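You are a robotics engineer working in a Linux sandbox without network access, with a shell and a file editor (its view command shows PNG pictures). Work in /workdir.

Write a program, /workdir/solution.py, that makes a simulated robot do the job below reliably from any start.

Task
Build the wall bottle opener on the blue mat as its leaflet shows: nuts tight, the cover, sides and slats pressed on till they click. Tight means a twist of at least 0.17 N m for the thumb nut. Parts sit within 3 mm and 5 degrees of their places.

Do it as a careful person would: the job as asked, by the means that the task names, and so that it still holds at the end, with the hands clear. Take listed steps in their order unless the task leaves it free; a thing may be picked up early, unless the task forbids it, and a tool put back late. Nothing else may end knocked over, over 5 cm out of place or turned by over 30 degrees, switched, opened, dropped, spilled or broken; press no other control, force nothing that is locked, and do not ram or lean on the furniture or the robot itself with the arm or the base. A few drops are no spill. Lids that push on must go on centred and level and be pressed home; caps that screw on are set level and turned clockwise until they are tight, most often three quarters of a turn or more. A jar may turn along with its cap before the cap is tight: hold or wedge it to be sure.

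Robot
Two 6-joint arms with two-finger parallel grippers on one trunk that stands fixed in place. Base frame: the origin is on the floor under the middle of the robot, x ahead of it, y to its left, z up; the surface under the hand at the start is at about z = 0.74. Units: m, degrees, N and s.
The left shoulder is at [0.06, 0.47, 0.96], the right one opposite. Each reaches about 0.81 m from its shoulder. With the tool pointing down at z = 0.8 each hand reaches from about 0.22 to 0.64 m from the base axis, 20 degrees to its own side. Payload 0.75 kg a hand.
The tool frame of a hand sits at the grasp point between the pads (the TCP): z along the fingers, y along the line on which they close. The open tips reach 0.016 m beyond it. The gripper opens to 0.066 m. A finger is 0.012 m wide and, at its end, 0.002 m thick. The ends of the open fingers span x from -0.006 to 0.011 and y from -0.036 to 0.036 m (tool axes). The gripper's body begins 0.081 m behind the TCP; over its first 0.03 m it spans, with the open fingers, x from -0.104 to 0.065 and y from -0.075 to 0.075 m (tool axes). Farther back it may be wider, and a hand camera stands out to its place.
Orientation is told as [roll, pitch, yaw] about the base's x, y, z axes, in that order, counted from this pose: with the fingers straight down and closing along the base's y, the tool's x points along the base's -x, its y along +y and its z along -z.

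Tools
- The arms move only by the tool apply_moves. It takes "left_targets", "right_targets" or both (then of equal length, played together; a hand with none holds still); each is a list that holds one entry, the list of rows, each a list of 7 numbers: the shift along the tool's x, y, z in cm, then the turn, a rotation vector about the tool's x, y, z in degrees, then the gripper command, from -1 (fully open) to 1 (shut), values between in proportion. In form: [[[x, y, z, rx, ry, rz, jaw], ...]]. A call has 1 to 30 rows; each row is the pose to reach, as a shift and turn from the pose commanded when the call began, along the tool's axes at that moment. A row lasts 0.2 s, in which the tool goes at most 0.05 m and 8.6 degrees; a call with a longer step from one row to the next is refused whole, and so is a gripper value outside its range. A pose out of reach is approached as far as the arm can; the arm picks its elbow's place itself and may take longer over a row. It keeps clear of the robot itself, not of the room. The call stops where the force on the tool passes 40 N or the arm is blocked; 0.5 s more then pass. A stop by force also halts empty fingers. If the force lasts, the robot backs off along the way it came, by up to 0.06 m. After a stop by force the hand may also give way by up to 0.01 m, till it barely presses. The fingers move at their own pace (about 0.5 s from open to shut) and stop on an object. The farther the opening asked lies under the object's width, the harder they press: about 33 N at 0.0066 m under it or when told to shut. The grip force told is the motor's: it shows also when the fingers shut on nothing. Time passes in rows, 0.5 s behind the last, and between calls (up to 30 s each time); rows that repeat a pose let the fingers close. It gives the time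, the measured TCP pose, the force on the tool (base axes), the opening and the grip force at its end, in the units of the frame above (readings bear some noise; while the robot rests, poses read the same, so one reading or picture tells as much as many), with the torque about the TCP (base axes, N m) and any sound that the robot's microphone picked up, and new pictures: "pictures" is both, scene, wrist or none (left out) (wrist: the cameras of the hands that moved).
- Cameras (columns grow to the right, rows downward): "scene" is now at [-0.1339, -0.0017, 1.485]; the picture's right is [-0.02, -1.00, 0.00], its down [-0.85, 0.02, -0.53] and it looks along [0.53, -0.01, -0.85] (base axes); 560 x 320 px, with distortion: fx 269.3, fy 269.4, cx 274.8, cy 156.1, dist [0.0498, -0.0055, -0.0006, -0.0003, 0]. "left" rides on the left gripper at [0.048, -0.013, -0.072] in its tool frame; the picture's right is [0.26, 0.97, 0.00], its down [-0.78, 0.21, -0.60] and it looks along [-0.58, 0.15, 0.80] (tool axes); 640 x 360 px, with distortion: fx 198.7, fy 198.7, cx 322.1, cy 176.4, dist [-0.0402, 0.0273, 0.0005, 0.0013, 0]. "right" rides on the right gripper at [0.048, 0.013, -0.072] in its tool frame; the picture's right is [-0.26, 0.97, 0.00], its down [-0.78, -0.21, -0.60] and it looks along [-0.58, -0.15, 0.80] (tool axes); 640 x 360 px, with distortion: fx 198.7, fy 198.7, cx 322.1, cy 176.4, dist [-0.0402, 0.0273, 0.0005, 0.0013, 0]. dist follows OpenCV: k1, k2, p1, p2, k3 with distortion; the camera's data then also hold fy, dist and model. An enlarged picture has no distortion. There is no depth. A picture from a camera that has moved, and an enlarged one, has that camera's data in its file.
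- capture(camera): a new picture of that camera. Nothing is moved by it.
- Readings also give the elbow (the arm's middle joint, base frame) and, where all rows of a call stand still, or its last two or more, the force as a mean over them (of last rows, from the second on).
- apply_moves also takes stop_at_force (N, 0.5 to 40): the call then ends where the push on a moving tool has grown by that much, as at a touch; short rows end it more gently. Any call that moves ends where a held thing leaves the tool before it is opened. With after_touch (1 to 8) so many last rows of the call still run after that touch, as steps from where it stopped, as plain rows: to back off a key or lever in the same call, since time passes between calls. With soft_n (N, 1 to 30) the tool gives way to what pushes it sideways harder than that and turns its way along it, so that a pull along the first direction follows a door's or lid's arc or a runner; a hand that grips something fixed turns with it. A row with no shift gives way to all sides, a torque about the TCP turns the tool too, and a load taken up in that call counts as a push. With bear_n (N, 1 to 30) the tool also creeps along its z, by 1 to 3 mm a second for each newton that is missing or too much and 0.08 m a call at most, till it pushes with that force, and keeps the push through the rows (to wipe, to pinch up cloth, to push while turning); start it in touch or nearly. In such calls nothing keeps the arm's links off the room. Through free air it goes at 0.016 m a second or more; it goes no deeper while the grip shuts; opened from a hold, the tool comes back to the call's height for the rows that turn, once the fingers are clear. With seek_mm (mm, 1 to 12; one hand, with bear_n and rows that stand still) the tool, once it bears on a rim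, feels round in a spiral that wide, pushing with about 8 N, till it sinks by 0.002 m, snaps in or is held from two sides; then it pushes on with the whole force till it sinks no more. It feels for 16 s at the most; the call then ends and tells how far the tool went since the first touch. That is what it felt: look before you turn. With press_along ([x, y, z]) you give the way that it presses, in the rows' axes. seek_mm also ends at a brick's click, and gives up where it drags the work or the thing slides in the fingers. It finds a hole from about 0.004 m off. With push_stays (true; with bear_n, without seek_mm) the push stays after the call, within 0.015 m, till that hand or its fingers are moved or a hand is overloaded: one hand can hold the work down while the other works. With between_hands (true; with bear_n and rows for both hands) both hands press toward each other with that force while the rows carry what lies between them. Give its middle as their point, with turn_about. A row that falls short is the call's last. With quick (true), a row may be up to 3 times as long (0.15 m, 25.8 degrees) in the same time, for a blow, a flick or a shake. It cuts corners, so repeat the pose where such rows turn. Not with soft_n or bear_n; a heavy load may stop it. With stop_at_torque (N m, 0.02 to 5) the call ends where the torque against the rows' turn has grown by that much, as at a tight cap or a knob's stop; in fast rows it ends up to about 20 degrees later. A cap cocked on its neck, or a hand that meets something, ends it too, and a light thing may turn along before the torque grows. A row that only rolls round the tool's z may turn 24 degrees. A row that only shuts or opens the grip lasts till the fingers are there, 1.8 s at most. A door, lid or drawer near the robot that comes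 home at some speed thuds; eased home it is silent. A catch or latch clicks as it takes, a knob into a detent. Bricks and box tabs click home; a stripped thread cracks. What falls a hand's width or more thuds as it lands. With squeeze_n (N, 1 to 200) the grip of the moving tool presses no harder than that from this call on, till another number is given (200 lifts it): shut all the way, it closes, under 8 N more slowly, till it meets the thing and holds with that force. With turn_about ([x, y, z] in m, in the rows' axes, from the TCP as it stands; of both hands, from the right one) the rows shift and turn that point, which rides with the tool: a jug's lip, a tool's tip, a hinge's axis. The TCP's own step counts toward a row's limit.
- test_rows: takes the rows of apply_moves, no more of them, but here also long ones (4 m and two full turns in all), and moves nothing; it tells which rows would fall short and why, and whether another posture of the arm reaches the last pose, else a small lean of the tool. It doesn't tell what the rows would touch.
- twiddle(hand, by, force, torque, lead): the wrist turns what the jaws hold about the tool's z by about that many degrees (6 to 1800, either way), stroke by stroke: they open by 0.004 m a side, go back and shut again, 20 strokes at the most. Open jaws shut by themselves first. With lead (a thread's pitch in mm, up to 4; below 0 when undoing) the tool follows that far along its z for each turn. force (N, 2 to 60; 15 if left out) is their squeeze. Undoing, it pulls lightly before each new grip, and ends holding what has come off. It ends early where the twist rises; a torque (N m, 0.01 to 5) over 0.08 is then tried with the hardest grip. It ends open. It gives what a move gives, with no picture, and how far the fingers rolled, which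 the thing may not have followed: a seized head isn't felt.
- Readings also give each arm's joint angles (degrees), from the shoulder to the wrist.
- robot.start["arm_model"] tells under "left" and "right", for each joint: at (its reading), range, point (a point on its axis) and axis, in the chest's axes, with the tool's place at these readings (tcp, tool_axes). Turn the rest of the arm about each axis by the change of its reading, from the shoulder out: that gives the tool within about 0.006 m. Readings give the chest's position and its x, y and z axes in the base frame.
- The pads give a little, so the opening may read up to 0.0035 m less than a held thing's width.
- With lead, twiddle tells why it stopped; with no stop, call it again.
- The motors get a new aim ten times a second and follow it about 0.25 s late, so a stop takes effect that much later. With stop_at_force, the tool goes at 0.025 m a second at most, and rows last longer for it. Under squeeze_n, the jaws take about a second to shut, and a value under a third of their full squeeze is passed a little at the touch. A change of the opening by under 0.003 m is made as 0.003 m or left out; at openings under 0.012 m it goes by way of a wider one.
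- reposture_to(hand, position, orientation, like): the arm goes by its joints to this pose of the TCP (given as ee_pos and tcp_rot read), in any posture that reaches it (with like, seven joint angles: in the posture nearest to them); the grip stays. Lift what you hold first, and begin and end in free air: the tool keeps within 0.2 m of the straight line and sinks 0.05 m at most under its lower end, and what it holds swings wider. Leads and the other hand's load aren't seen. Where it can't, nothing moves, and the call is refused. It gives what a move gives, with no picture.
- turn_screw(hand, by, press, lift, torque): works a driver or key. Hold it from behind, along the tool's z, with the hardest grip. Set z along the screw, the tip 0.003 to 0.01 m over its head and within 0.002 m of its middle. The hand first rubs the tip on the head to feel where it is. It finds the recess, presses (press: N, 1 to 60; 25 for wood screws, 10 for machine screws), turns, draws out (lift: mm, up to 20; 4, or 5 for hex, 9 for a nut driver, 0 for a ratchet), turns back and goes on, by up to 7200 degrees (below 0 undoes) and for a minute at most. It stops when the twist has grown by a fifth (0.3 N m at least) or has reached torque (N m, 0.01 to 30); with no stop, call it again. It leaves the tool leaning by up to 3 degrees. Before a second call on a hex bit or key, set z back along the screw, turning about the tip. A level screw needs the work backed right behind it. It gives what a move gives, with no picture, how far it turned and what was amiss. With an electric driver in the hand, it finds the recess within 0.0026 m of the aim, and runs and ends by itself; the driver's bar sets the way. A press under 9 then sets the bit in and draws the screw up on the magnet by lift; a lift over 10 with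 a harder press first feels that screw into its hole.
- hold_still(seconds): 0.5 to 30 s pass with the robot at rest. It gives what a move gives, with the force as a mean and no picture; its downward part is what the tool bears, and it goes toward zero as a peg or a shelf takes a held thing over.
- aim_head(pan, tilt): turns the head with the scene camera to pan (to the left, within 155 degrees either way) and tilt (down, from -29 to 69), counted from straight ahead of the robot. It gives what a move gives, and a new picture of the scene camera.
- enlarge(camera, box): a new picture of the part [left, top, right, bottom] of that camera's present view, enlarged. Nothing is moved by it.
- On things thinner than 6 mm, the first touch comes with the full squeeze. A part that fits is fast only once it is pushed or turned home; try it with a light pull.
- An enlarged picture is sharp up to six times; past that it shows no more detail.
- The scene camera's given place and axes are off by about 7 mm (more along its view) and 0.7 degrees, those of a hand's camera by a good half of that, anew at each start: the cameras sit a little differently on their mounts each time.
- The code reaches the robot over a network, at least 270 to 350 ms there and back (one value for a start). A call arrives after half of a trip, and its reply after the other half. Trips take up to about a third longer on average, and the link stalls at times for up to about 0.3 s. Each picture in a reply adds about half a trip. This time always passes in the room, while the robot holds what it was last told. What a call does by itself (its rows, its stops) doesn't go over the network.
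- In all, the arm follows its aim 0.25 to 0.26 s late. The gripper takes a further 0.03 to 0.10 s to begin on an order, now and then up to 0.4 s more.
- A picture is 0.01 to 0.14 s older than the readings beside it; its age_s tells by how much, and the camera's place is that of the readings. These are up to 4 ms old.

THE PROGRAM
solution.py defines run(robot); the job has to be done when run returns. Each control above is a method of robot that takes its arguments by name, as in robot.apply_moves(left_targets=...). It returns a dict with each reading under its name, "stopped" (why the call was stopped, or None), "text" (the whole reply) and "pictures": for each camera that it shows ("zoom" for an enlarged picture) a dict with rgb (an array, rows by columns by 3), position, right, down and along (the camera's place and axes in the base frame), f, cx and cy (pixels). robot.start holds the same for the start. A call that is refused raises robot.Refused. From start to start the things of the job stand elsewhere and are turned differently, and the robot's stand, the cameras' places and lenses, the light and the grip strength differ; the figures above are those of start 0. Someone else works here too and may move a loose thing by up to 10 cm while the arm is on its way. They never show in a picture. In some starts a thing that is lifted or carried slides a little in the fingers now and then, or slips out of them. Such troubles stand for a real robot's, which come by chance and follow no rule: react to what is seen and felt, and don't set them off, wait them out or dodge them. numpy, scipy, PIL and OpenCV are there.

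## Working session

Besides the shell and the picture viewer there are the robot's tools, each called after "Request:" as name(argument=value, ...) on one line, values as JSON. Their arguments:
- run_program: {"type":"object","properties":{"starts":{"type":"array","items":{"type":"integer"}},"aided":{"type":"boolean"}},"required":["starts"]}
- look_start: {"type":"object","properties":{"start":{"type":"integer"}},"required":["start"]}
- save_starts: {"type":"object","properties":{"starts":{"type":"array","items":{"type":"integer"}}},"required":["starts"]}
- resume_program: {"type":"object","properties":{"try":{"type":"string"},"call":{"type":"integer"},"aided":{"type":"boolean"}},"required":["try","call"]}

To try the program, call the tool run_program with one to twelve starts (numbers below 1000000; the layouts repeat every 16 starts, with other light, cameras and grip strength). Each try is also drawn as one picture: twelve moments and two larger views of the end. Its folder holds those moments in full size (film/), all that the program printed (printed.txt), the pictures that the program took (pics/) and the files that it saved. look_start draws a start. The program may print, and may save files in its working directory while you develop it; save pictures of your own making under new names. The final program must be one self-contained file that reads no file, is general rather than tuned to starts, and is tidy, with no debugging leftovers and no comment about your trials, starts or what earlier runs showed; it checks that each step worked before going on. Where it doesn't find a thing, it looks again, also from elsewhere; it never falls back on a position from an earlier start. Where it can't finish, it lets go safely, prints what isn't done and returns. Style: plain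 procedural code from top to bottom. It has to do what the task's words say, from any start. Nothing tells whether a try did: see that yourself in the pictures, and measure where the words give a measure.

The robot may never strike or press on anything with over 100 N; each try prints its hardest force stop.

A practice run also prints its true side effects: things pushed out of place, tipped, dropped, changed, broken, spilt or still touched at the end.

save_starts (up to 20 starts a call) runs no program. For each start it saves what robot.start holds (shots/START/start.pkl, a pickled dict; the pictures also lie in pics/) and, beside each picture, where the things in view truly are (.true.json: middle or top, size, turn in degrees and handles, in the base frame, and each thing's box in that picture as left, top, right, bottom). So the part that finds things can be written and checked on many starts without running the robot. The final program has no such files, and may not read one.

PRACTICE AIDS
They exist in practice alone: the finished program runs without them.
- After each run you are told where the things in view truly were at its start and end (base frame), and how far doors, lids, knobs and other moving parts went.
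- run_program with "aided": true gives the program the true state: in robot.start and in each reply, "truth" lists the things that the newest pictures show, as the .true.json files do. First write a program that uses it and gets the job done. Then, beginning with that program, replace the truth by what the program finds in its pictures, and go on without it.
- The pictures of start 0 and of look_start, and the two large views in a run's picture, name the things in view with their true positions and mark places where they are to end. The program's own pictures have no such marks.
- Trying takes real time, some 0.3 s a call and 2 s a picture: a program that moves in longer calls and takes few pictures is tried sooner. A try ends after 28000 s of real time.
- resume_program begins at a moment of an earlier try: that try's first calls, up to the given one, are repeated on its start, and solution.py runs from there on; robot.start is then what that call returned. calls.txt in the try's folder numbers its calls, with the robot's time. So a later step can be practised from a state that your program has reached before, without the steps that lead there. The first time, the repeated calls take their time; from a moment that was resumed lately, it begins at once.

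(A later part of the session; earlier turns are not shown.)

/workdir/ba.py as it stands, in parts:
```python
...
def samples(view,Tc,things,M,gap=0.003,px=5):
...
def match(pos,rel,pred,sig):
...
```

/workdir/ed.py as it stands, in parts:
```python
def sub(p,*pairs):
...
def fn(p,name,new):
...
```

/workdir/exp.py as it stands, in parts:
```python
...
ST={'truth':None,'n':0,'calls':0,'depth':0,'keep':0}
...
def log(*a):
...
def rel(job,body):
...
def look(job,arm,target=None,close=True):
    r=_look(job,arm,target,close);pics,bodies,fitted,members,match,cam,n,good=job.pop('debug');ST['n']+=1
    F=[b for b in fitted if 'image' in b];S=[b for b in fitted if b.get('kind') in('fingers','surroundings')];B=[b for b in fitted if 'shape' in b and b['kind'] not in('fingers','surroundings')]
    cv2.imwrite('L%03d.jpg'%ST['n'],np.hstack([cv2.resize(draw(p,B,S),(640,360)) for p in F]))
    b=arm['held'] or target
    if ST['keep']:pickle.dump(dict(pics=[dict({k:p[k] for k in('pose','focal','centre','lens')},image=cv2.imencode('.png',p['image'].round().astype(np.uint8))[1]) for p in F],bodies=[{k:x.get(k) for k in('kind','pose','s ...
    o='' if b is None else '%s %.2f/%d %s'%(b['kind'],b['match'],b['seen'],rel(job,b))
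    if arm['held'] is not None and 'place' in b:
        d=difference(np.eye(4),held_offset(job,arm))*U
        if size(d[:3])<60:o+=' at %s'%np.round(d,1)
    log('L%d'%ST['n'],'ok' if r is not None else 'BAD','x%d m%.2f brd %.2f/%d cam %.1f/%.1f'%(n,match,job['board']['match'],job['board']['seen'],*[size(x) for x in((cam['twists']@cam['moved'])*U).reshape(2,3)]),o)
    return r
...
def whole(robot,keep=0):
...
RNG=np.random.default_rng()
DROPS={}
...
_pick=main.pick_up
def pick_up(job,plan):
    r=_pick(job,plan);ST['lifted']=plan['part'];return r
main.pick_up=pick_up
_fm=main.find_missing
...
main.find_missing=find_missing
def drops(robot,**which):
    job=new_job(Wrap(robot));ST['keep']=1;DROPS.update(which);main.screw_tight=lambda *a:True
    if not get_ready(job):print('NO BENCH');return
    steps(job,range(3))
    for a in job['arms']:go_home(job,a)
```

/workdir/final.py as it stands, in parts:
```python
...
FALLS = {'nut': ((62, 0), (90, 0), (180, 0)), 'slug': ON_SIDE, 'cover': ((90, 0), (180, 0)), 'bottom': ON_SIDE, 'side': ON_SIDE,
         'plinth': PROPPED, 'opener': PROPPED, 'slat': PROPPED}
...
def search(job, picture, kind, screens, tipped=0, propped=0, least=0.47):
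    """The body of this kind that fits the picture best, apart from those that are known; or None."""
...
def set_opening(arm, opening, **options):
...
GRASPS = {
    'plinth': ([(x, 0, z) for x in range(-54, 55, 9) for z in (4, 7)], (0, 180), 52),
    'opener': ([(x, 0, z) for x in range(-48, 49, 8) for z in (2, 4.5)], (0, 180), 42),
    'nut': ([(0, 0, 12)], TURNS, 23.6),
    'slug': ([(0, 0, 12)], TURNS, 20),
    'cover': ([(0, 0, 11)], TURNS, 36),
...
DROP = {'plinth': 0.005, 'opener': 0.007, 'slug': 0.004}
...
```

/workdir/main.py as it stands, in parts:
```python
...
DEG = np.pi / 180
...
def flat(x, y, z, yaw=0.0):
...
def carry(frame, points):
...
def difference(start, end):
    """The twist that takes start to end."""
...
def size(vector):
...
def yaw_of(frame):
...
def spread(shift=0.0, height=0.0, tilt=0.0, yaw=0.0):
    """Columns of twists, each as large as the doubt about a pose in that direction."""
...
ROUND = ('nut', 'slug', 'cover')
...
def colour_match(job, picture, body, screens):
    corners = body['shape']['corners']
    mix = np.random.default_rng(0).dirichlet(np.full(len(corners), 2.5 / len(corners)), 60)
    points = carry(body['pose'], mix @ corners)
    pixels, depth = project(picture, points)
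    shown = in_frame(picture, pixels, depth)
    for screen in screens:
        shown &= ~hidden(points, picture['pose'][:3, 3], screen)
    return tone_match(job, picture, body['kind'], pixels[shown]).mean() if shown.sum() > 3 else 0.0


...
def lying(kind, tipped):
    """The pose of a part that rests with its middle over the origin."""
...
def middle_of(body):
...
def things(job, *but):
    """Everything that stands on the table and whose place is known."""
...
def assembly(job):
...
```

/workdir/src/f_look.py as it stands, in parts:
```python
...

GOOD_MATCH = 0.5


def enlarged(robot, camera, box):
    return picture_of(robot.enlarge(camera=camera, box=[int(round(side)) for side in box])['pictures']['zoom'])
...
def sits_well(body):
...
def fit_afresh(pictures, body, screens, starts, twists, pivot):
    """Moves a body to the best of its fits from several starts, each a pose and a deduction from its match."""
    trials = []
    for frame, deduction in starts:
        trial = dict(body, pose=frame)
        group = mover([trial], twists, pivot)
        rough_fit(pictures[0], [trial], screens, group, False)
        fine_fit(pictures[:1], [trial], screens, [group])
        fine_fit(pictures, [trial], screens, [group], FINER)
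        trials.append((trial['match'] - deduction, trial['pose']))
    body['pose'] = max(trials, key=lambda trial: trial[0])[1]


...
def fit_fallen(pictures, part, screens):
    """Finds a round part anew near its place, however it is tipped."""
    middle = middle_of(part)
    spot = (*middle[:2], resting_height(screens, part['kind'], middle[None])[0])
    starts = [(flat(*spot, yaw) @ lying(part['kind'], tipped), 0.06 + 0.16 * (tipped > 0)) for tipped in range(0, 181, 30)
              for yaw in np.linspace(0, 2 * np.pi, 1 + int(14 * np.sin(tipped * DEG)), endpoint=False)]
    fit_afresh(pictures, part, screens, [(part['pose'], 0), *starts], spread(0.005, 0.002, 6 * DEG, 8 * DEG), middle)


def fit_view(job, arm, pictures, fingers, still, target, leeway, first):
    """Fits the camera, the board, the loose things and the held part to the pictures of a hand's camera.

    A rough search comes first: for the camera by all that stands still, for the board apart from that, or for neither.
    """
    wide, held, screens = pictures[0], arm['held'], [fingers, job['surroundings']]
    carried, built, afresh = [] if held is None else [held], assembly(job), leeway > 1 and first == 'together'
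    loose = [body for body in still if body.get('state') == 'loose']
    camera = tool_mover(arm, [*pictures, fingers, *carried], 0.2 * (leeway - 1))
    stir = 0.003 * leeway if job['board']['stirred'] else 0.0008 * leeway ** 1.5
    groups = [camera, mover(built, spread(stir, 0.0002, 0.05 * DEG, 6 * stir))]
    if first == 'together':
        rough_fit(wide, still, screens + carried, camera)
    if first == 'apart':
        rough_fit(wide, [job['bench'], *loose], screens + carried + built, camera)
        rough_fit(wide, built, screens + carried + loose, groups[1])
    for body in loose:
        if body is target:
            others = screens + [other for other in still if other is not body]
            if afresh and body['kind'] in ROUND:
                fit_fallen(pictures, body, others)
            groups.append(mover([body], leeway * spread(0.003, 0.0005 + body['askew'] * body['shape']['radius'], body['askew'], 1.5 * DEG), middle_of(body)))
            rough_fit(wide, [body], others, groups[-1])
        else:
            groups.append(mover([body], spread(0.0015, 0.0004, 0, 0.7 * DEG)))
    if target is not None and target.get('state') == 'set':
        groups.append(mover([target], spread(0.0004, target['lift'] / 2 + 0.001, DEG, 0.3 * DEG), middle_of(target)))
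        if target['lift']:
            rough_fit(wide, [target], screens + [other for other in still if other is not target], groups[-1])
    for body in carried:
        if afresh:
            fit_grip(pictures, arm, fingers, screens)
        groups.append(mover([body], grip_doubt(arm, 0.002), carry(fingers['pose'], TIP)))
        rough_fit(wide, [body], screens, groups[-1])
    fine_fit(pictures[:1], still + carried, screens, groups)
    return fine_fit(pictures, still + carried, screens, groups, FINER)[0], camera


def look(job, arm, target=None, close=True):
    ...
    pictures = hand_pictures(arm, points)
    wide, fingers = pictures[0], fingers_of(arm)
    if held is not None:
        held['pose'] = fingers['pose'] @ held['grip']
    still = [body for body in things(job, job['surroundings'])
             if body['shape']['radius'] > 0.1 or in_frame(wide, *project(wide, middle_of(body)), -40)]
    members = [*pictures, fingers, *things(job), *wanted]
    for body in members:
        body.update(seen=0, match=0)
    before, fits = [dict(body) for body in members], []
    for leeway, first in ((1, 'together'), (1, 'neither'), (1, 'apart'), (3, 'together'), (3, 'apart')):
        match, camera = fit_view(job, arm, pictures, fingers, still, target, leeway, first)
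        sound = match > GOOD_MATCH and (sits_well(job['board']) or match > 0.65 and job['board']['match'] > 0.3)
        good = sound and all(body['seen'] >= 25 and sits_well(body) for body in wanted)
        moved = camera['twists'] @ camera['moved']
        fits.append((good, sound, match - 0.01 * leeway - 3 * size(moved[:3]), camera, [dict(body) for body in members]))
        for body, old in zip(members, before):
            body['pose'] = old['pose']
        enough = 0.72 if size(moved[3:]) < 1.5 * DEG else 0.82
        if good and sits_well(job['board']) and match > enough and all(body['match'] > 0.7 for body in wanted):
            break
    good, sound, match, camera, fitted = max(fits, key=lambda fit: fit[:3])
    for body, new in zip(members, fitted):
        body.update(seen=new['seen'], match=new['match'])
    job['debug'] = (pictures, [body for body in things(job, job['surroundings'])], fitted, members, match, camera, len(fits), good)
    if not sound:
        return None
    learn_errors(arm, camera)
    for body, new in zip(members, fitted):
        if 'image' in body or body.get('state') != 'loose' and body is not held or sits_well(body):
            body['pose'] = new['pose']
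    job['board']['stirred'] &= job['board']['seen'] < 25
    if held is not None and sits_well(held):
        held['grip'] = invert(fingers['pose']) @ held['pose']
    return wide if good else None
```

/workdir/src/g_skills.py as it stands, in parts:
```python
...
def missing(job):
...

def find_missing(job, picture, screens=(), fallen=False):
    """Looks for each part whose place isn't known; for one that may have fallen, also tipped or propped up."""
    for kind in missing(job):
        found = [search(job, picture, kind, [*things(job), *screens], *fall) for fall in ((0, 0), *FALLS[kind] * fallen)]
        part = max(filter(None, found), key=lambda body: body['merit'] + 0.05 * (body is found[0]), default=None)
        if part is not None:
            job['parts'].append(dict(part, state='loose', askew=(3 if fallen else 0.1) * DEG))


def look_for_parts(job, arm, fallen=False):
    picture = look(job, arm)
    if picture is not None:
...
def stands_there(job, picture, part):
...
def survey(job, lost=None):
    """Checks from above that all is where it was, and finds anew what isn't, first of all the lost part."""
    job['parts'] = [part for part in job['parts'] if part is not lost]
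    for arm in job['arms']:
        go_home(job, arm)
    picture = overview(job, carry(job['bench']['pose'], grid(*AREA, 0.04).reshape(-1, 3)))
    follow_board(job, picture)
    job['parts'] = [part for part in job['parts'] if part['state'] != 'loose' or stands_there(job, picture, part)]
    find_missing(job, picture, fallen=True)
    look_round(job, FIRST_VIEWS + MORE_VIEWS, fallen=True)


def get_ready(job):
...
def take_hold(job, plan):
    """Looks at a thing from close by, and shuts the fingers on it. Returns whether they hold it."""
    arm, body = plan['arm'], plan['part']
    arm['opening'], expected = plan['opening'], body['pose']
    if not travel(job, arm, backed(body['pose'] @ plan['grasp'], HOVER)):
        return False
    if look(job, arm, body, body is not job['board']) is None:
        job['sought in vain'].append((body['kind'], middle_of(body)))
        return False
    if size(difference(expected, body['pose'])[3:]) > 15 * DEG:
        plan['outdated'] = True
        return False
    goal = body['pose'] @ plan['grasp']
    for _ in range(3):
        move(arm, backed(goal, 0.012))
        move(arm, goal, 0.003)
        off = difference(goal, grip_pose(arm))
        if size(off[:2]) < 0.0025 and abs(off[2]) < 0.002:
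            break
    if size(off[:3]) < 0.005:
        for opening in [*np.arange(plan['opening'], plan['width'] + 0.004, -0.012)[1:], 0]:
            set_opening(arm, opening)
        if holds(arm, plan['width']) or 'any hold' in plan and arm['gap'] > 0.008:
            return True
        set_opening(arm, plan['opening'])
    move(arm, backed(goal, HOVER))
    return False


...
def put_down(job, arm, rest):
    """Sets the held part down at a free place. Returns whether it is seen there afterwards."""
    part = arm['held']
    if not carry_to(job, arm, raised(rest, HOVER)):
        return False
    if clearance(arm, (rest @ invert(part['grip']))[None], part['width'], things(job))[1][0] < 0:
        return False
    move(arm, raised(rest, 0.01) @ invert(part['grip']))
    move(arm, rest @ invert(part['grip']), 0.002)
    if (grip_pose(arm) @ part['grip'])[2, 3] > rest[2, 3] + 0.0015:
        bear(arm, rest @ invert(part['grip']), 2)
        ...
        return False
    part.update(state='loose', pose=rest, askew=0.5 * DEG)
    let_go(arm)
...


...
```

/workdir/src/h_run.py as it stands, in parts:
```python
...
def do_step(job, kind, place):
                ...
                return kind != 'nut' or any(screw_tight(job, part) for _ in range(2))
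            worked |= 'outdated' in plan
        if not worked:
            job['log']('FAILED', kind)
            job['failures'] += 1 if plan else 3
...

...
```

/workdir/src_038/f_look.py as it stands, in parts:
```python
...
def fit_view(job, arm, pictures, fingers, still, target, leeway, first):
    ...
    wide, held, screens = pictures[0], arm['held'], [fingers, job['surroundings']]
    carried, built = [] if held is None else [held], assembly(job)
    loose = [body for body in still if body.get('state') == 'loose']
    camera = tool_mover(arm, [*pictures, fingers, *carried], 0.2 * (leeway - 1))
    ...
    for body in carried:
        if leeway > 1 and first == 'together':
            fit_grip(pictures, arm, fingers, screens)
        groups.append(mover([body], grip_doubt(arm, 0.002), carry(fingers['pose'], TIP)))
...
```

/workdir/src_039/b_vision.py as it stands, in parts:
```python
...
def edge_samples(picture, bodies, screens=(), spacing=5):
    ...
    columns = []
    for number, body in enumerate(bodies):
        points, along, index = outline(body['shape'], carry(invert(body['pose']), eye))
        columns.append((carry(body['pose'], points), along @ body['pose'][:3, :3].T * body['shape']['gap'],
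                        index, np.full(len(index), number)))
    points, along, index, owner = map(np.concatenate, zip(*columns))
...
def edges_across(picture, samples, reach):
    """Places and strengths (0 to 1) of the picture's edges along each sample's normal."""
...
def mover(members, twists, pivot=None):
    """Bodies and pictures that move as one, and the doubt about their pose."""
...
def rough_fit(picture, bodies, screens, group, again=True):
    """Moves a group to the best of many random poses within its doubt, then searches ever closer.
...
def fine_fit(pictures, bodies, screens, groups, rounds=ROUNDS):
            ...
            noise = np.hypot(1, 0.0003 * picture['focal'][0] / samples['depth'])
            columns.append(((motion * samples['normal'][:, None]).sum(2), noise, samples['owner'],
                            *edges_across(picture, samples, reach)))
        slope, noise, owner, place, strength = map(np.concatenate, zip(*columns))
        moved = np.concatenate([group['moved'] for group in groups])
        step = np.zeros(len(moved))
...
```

```bash
cd /workdir; cp -r src src_041; cat > /tmp/e1.py <<'EOF'
from ed import *
sub('b_vision.py',
("""            columns.append(((motion * samples['normal'][:, None]).sum(2), noise, samples['owner'],
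                            *edges_across(picture, samples, reach)))
        slope, noise, owner, place, strength = map(np.concatenate, zip(*columns))
""","""            columns.append(((motion * samples['normal'][:, None]).sum(2), noise, samples['owner'], samples['normal'],
                            *edges_across(picture, samples, reach)))
        slope, noise, owner, normal, place, strength = map(np.concatenate, zip(*columns))
"""),
("""    view and how well they match, and in each group the doubt that is left.\"\"\"""",
 """    view and how well they match, in all and in the weakest direction, and in each group the doubt that is left.\"\"\""""),
("""    for number, body in enumerate(bodies):
        body['seen'] = int((owner == number).sum())
        body['match'] = match[owner == number].sum() / max(body['seen'], 1)
""","""    facing = np.cos(np.arctan2(*normal.T)[:, None] - np.arange(6) * np.pi / 6) ** 4
    for number, body in enumerate(bodies):
        own = owner == number
        body.update(seen=int(own.sum()), match=match[own].sum() / max(own.sum(), 1),
                    weakest=(match[own] @ facing[own] / (facing[own].sum(0) + 1)).min())
"""))
sub('f_look.py',
("""GOOD_MATCH = 0.5
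""","""GOOD_MATCH = 0.5
# The doubt about the tilt of a part that may have fallen, and of one that was seen or put down since.
UNCHECKED, CHECKED = 3 * DEG, 0.5 * DEG
"""),
("""        trials.append((trial['match'] - deduction, trial['pose']))
    body['pose'] = max(trials, key=lambda trial: trial[0])[1]
""","""        trials.append((trial['match'] * trial['seen'] / (trial['seen'] + 20) - deduction, trial))
    body.update(max(trials, key=lambda trial: trial[0])[1])
"""),
("""    starts = [(flat(*spot, yaw) @ lying(part['kind'], tipped), 0.06 + 0.16 * (tipped > 0)) for tipped in range(0, 181, 30)
              for yaw in np.linspace(0, 2 * np.pi, 1 + int(14 * np.sin(tipped * DEG)), endpoint=False)]
    fit_afresh(pictures, part, screens, [(part['pose'], 0), *starts], spread(0.005, 0.002, 6 * DEG, 8 * DEG), middle)
""","""    starts = [(part['pose'], 0)]
    for tipped in range(0, 91 if part['kind'] == 'slug' else 181, 30):
        deduction = 0.02 if not tipped else -0.06 if (part['kind'], tipped) == ('nut', 180) else 0.1
        yaws = yaw_of(part['pose']) + np.linspace(0, 2 * np.pi, 1 + int(14 * np.sin(tipped * DEG)), endpoint=False)
        starts += [(flat(*spot, yaw) @ lying(part['kind'], tipped), deduction) for yaw in yaws]
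    fit_afresh(pictures, part, screens, starts, spread(0.005, 0.002, 6 * DEG, 8 * DEG), middle)


def convincing(body):
    \"\"\"Whether a fit shows the body beyond doubt. The edges of a part that may have fallen have to match all round.\"\"\"
    if body.get('state') == 'loose' and body['askew'] == UNCHECKED:
        return body['seen'] >= 80 and sits_well(body) and body['weakest'] > (0.66 if body['kind'] == 'plinth' else 0.38)
    return body['seen'] >= 25 and sits_well(body)
"""),
("""    carried, built, afresh = [] if held is None else [held], assembly(job), leeway > 1 and first == 'together'
""","""    carried, built = [] if held is None else [held], assembly(job)
"""),
("""            others = screens + [other for other in still if other is not body]
            if afresh and body['kind'] in ROUND:
                fit_fallen(pictures, body, others)
            groups.append(mover([body], leeway * spread(0.003, 0.0005 + body['askew'] * body['shape']['radius'], body['askew'], 1.5 * DEG), middle_of(body)))
            rough_fit(wide, [body], others, groups[-1])
""","""            doubt = spread(0.003, 0.0005 + body['askew'] * body['shape']['radius'], body['askew'], 1.5 * DEG)
            groups.append(mover([body], leeway * doubt, middle_of(body)))
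            rough_fit(wide, [body], screens + [other for other in still if other is not body], groups[-1])
"""),
("""        if afresh:
            fit_grip""","""        if leeway > 1 and first == 'together':
            fit_grip"""),
("""        body.update(seen=0, match=0)
""","""        body.update(seen=0, match=0, weakest=0)
"""),
("""        good = sound and all(body['seen'] >= 25 and sits_well(body) for body in wanted)
""","""        good = sound and all(map(convincing, wanted))
"""),
("""        body.update(seen=new['seen'], match=new['match'])
""","""        body.update(seen=new['seen'], match=new['match'], weakest=new['weakest'])
"""),
("""        if 'image' in body or body.get('state') != 'loose' and body is not held or sits_well(body):
            body['pose'] = new['pose']
""","""        if 'image' in body or body.get('state') != 'loose' and body is not held or sits_well(body):
            body['pose'] = new['pose']
    if target is not None and target.get('state') == 'loose' and target['kind'] in ROUND:
        if target['askew'] == UNCHECKED or target['match'] < 0.7:
            fit_fallen(pictures, target, [fingers, *things(job, target)])
"""),
("""    return wide if good else None""","""    return wide if all(map(convincing, wanted)) else None"""),
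)
sub('g_skills.py',
("askew=(3 if fallen else 0.1) * DEG","askew=UNCHECKED if fallen else 0.1 * DEG"),
("pose=rest, askew=0.5 * DEG","pose=rest, askew=CHECKED"),
("""    job['parts'] = [part for part in job['parts'] if part['state'] != 'loose' or stands_there(job, picture, part)]
    find_missing(job, picture, fallen=True)
""","""    find_missing(job, picture, fallen=True)
    job['parts'] = [part for part in job['parts'] if part['state'] != 'loose' or stands_there(job, picture, part)]
    find_missing(job, picture, fallen=True)
"""),
("""    if size(difference(expected, body['pose'])[3:]) > 15 * DEG:
""","""    corners = body['shape']['corners']
    if np.abs(carry(expected, corners) - carry(body['pose'], corners)).max() > 0.006:
"""),
)
sub('h_run.py',
("""            worked |= 'outdated' in plan
        if not worked:
""","""        if not worked and not (plan and 'outdated' in plan):
"""))
EOF
export PYTHONPATH=.:$PYTHONPATH OMP_NUM_THREADS=1; python3 /tmp/e1.py && python3 build.py; cat t_F.py; head -30 runs/041_start96/calls.txt | cut -c1-300; ls runs/041_start96 | head -50
```

```text
from t_grip4 import *
def loadF(f):
    d=pickle.load(open(f,'rb'));p=dict(d['pic'],image=cv2.imdecode(d['pic']['image'],1).astype(np.float32))
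    B=[dict(b,shape=SHAPES.get(b['kind'],SURROUNDINGS)) for b in d['bodies']]
    job={'bench':B[0],'surroundings':B[1],'board':B[2],'parts':B[3:],'sought in vain':[]}
    return d,p,job,[{'kind':'fingers','pose':a,'shape':b} for a,b in d['fingers']]
def one(f):
    d,p,job,sc=loadF(f);ST['truth']=d['truth'];t=time.time()
    for k in sorted(set(d['missing'])):
        found=[search(job,p,k,[*things(job),*sc],*fall,least=.35) for fall in ((0,0),*FALLS[k])]
        b=max(filter(None,found),key=lambda b:b['merit']+.05*(b is found[0]),default=None)
        if b and b['merit']>.47:print(f[14:-4],'hand' if sc else 'scene',k,' '.join('%.2f'%x['merit'] if x else '-' for x in found),'m%.2f/%d'%(b['match'],b['seen']),rel(job,b),'%.0fs'%(time.time()-t),flush=True)
if __name__=='__main__':
    fs=sorted(glob.glob('runs/041_*/F*.pkl'));seen=set();todo=[]
    for f in fs:
        d=pickle.load(open(f,'rb'))
        key=(f[:-9],tuple(d['missing']),tuple(np.round(d['pic']['pose'][:3,3]*40)),tuple(tuple(np.round(np.array(t['centre'])*100)) for t in d['truth'] if NAMES.get(t['name']) in d['missing'])[:1])
        if key not in seen and bool(d['fingers'])==(sys.argv[2]=='hand'):seen.add(key);todo.append(f)
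    for f in todo[int(sys.argv[1])::2]:one(f)
1 1.9 s reposture_to
2 4.1 s reposture_to
3 5.6 s aim_head
4 6.1 s capture
5 6.6 s enlarge
6 7.2 s enlarge
7 7.8 s enlarge
8 8.3 s enlarge
9 29.3 s apply_moves
10 30.9 s apply_moves
11 31.2 s capture
12 31.8 s enlarge
13 33.6 s apply_moves
14 34.0 s capture
15 34.5 s enlarge
16 36.4 s apply_moves
17 36.8 s capture
18 41.2 s apply_moves
19 41.7 s capture
20 46.3 s apply_moves
21 46.8 s capture
22 52.5 s apply_moves
23 53.8 s apply_moves
24 58.2 s apply_moves
25 59.7 s apply_moves
26 60.1 s capture
27 60.8 s enlarge
28 62.5 s apply_moves
29 62.9 s capture
30 63.5 s enlarge
F001.pkl
F002.pkl
F003.pkl
F004.pkl
F005.pkl
F006.pkl
F007.pkl
F008.pkl
F009.pkl
F010.pkl
F011.pkl
F012.pkl
F013.pkl
F014.pkl
F015.pkl
F016.pkl
F017.pkl
F018.pkl
F019.pkl
F020.pkl
F021.pkl
F022.pkl
F023.pkl
F024.pkl
F025.pkl
F026.pkl
F027.pkl
F028.pkl
F029.pkl
F030.pkl
F031.pkl
F032.pkl
F033.pkl
F034.pkl
F035.pkl
F036.pkl
F037.pkl
F038.pkl
F039.pkl
F040.pkl
F041.pkl
F042.pkl
F043.pkl
F044.pkl
F045.pkl
F046.pkl
F047.pkl
F048.pkl
F049.pkl
F050.pkl
```

```bash
cd /workdir; export PYTHONPATH=.:$PYTHONPATH OMP_NUM_THREADS=1; (timeout 500 python3 t_F.py 0 hand > o0.txt &  timeout 500 python3 t_F.py 1 hand > o1.txt; wait); sort o0.txt o1.txt | sed 's/  */ /g' | cut -c1-150
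```

```text
100/F008 hand nut 0.48 0.42 0.43 0.42 m0.52/31 true [-140. -95. 17.] err [ 3.9 -2.5 -5. ] tilt 0/153 11s
100/F009 hand nut 0.36 0.42 0.46 0.55 m0.68/15 true [-140. -95. 17.] err [159.7 -82. 8.5] tilt 180/153 9s
100/F019 hand nut - - 0.52 - m0.68/16 true [225. -62. 8.] err [-167.5 -146.5 5.4] tilt 90/0 7s
100/F022 hand nut - 0.52 0.46 0.43 m0.58/29 true [-140. -95. 17.] err [ 3.4 -1.2 -3.8] tilt 62/153 9s
109/F003 hand opener 0.48 0.50 0.45 m0.52/41 true [-126. -136. 20.] err [384.4 -9. -11.6] tilt 0/0 12s
109/F007 hand opener 0.42 0.42 0.48 m0.52/34 true [-126. -136. 20.] err [373.2 32.4 -3. ] tilt 8/0 12s
109/F015 hand opener - 0.48 0.46 m0.53/33 true [-126. -136. 20.] err [-144.2 -170.7 -7.1] tilt 2/0 13s
109/F017 hand opener - - 0.48 m0.50/142 true [-126. -136. 20.] err [409.9 36. -5.1] tilt 31/0 5s
109/F018 hand opener - 0.59 0.60 m0.63/70 true [-126. -136. 20.] err [408.6 10.7 0.1] tilt 12/0 12s
109/F026 hand nut 0.52 0.54 0.52 0.42 m0.58/25 true [-244. 116. 10.] err [-6.3 -7.7 -2.5] tilt 0/90 12s
110/F003 hand plinth 0.59 0.76 0.77 m0.80/75 true [-98. -85. 13.] err [ 1.6 -1.2 7.8] tilt 16/18 7s
110/F008 hand plinth 0.48 0.94 0.45 m0.96/137 true [-98. -85. 13.] err [ 0. -0.7 1.4] tilt 18/18 7s
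110/F011 hand plinth 0.42 0.40 0.47 m0.60/84 true [-98. -85. 13.] err [163.6 217.8 -2.6] tilt 7/18 5s
110/F013 hand plinth - 0.44 0.56 m0.60/52 true [-98. -85. 13.] err [-97.2 194.8 0.8] tilt 33/18 6s
110/F014 hand plinth 0.45 0.80 0.68 m0.82/135 true [-98. -85. 13.] err [-3.4 -0.6 0.7] tilt 18/18 6s
110/F015 hand plinth 0.44 0.63 0.52 m0.66/71 true [-98. -85. 13.] err [ -8.7 -142.7 6.1] tilt 10/18 7s
110/F016 hand plinth 0.51 0.59 0.53 m0.61/64 true [-98. -85. 13.] err [13.5 0.7 6. ] tilt 12/18 6s
110/F029 hand opener 0.65 0.69 0.69 m0.67/103 true [-133. -140. 20.] err [ 0.6 -1.4 1.2] tilt 0/0 10s
110/F029 hand plinth 0.55 0.78 0.78 m0.81/83 true [-98. -85. 13.] err [ 1.4 -1. 6.7] tilt 16/18 17s
110/F030 hand opener - 0.67 0.64 m0.72/39 true [-133. -140. 20.] err [ 409.2 -102. -2.2] tilt 15/0 14s
110/F031 hand opener 0.36 0.53 0.52 m0.57/41 true [-133. -140. 20.] err [386.4 21.7 -9.4] tilt 23/0 11s
110/F035 hand opener 0.61 - - m0.63/94 true [-133. -140. 20.] err [-0.8 -5. 9.5] tilt 0/0 9s
110/F036 hand opener 0.64 0.42 0.85 m0.99/18 true [-133. -140. 20.] err [ 77.4 249. -0.1] tilt 1/0 12s
96/F006 hand opener 0.59 0.71 0.69 m0.74/87 true [-106. -49. 30.] err [-0.7 -0.5 2.8] tilt 16/0 10s
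96/F007 hand opener 0.75 0.55 0.63 m0.77/149 true [-106. -49. 30.] err [-0.3 0.4 0.1] tilt 0/0 11s
96/F011 hand opener 0.37 0.54 0.54 m0.64/42 true [-106. -49. 30.] err [351.6 -81.3 -18.1] tilt 20/0 13s
96/F012 hand opener 0.37 0.44 0.55 m0.59/41 true [-106. -49. 30.] err [ 344.4 -150.5 -11.3] tilt 25/0 12s
96/F015 hand opener - 0.56 - m0.59/53 true [-106. -49. 30.] err [-38.7 3. -0. ] tilt 18/0 10s
96/F016 hand opener 0.63 0.60 0.44 m0.65/88 true [-106. -49. 30.] err [0.9 0.9 0.7] tilt 0/0 11s
96/F018 hand opener 0.71 - 0.54 m0.75/60 true [-106. -49. 30.] err [-0.2 0. -0.2] tilt 0/0 10s
96/F070 hand opener 0.62 0.72 0.48 m0.74/87 true [-105. -50. 30.] err [-1.6 0.5 1.1] tilt 18/0 11s
96/F071 hand opener 0.75 0.59 0.60 m0.76/144 true [-105. -50. 30.] err [-1.5 2.1 -0.6] tilt 0/0 12s
96/F077 hand opener 0.59 0.56 0.42 m0.61/86 true [-105. -50. 30.] err [-0.5 1.6 0.4] tilt 0/0 12s
97/F002 hand opener 0.50 - 0.41 m0.52/106 true [-123. -144. 20.] err [-51.4 -2.4 0. ] tilt 0/0 10s
97/F006 hand plinth 0.60 0.64 0.82 m0.85/79 true [-93. -83. 25.] err [-0.2 -0.7 1.8] tilt 0/0 7s
97/F012 hand nut 0.74 0.57 0.47 0.56 m0.85/21 true [-212. 25. 8.] err [-0.9 0.5 0.3] tilt 0/0 11s
97/F012 hand opener 0.59 0.51 0.48 m0.61/101 true [-123. -144. 20.] err [ 0.5 -0.6 0.5] tilt 0/0 20s
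97/F012 hand plinth 0.59 0.56 0.83 m0.86/82 true [-93. -83. 25.] err [ 0.5 -1.4 2.1] tilt 1/0 27s
97/F014 hand opener - 0.44 0.54 m0.57/53 true [-123. -144. 20.] err [319.2 15.7 10.3] tilt 25/0 12s
97/F015 hand opener 0.40 0.54 0.60 m0.64/44 true [-123. -144. 20.] err [365.8 -79.3 1. ] tilt 22/0 10s
97/F018 hand opener - 0.46 0.48 m0.56/108 true [-123. -144. 20.] err [-11.8 -5.3 12.2] tilt 8/0 10s
97/F019 hand opener 0.52 - - m0.98/11 true [-123. -144. 20.] err [101.9 248.1 -12.1] tilt 0/0 11s
97/F025 hand opener - - 0.49 m0.58/82 true [-123. -144. 20.] err [404.1 -40.2 1.3] tilt 21/0 10s
97/F036 hand plinth 0.44 - 0.87 m0.88/143 true [-93. -83. 25.] err [ 0. -0.7 0.9] tilt 1/0 9s
97/F038 hand plinth 0.50 0.53 - m0.53/62 true [-93. -83. 25.] err [153.6 -69.4 -4.3] tilt 0/0 7s
97/F040 hand plinth 0.44 0.48 0.54 m0.68/79 true [-93. -83. 25.] err [-99. -29.9 0.8] tilt 7/0 5s
97/F041 hand plinth 0.62 0.63 0.63 m0.67/61 true [-93. -83. 25.] err [ -47.2 -149.1 -10.3] tilt 0/0 7s
98/F005 hand opener 0.51 - - m0.52/141 true [-106. -50. 30.] err [ 7. -0.1 0.2] tilt 0/0 13s
98/F006 hand opener 0.43 0.51 0.55 m0.59/41 true [-106. -50. 30.] err [350. -49.5 -12.8] tilt 8/0 12s
98/F008 hand opener 0.66 - - m0.69/62 true [-106. -50. 30.] err [-4.8 0.7 0.8] tilt 0/0 7s
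98/F012 hand opener 0.70 0.53 - m0.75/57 true [-106. -50. 30.] err [ 1.9 -1.7 0.9] tilt 0/0 10s
98/F023 hand opener 0.65 0.47 0.46 m0.69/60 true [-106. -50. 30.] err [ 2. -1. 0.8] tilt 0/0 11s
98/F024 hand opener 0.71 0.73 0.62 m0.76/60 true [-106. -50. 30.] err [ 1.4 -0.2 0.7] tilt 0/0 10s
98/F026 hand opener 0.44 0.55 0.40 m0.77/83 true [-106. -50. 30.] err [-1.1 -0.4 2.4] tilt 20/0 9s
98/F027 hand opener - 0.44 0.53 m0.63/70 true [-106. -50. 30.] err [ 373.1 -198.5 -15.1] tilt 28/0 15s
98/F028 hand opener - 0.50 0.53 m0.57/41 true [-106. -50. 30.] err [ 346.6 -108. -15.3] tilt 21/0 14s
98/F029 hand opener - 0.43 0.59 m0.66/41 true [-106. -50. 30.] err [ 341. -131.6 -9.7] tilt 26/0 12s
98/F034 hand opener 0.55 0.56 0.52 m0.61/61 true [-106. -50. 30.] err [1.2 2.9 0.3] tilt 0/0 10s
98/F036 hand opener 0.48 - - m0.53/33 true [-106. -50. 30.] err [ 4.9 -0.4 0.6] tilt 0/0 8s
```

```bash
cd /workdir; export PYTHONPATH=.:$PYTHONPATH OMP_NUM_THREADS=1; cat > /tmp/e2.py <<'EOF'
from ed import *
fn('g_skills.py','find_missing','''
def find_missing(job, picture, screens=(), fallen=False):
    """Looks for each part whose place isn't known; for one that may have fallen, also tipped or propped up."""
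    least = 0.56 if fallen and screens else 0.47
    for kind in missing(job):
        found = [search(job, picture, kind, [*things(job), *screens], tipped, propped, 0.68 if propped else least)
                 for tipped, propped in ((0, 0), *FALLS[kind] * fallen)]
        part = max(filter(None, found), key=lambda body: body['merit'] + 0.05 * (body is found[0]), default=None)
        if part is not None:
            job['parts'].append(dict(part, state='loose', askew=UNCHECKED if fallen else 0.1 * DEG))
''')
sub('/workdir/exp.py',
("""    r=_pick(job,plan);ST['lifted']=plan['part'];return r
""","""    r=_pick(job,plan);ST['lifted']=plan['part'];arm=plan['arm'];k=plan['part']['kind']
    if r and ST.get('inj',0)<4 and RNG.random()<ST.get('p',{}).get(k,0):
        ST['inj']=ST.get('inj',0)+1
        if RNG.random()<.15:DROPS[k]=1;return r
        set_opening(arm,min(.066,arm['gap']+.007));set_opening(arm,0);log('INJECTED LIFT DROP',k);return False
    return r
"""),
("""def drops(robot""","""def stress(robot,p=.2,nut=.35):
    ST['p']=dict({k:p for k in GRASPS},nut=nut);whole(robot,1)
def drops(robot"""),
("""o='' if b is None else '%s %.2f/%d %s'%(b['kind'],b['match'],b['seen'],rel(job,b))""","""o='' if b is None else '%s %.2f/%d w%.2f %s'%(b['kind'],b['match'],b['seen'],b['weakest'],rel(job,b))"""))
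EOF
python3 /tmp/e2.py; python3 build.py; python3 t_find.py 0 2>&1 | tail -3; grep -n "dict(b,\|fitted" exp.py | head; python3 -m pyflakes final.py 2>&1 | head
```

```text
40 low slug 0.66 [] [] 12s |
42 low slug 0.66 [] [] 11s |
47 low slug 0.72 [] ['slug 3/0 m0.72'] 11s |
37:    r=_look(job,arm,target,close);pics,bodies,fitted,members,match,cam,n,good=job.pop('debug');ST['n']+=1
38:    F=[b for b in fitted if 'image' in b];S=[b for b in fitted if b.get('kind') in('fingers','surroundings')];B=[b for b in fitted if 'shape' in b and b['kind'] not in('fingers','surroundings')]
python3.13: No module named pyflakes
```

```bash
cd /workdir; cat > solution.py <<'EOF'
import sys; sys.path.insert(0,'/workdir')
from exp import *
def run(robot): stress(robot)
EOF
```

```text
(no output)
```

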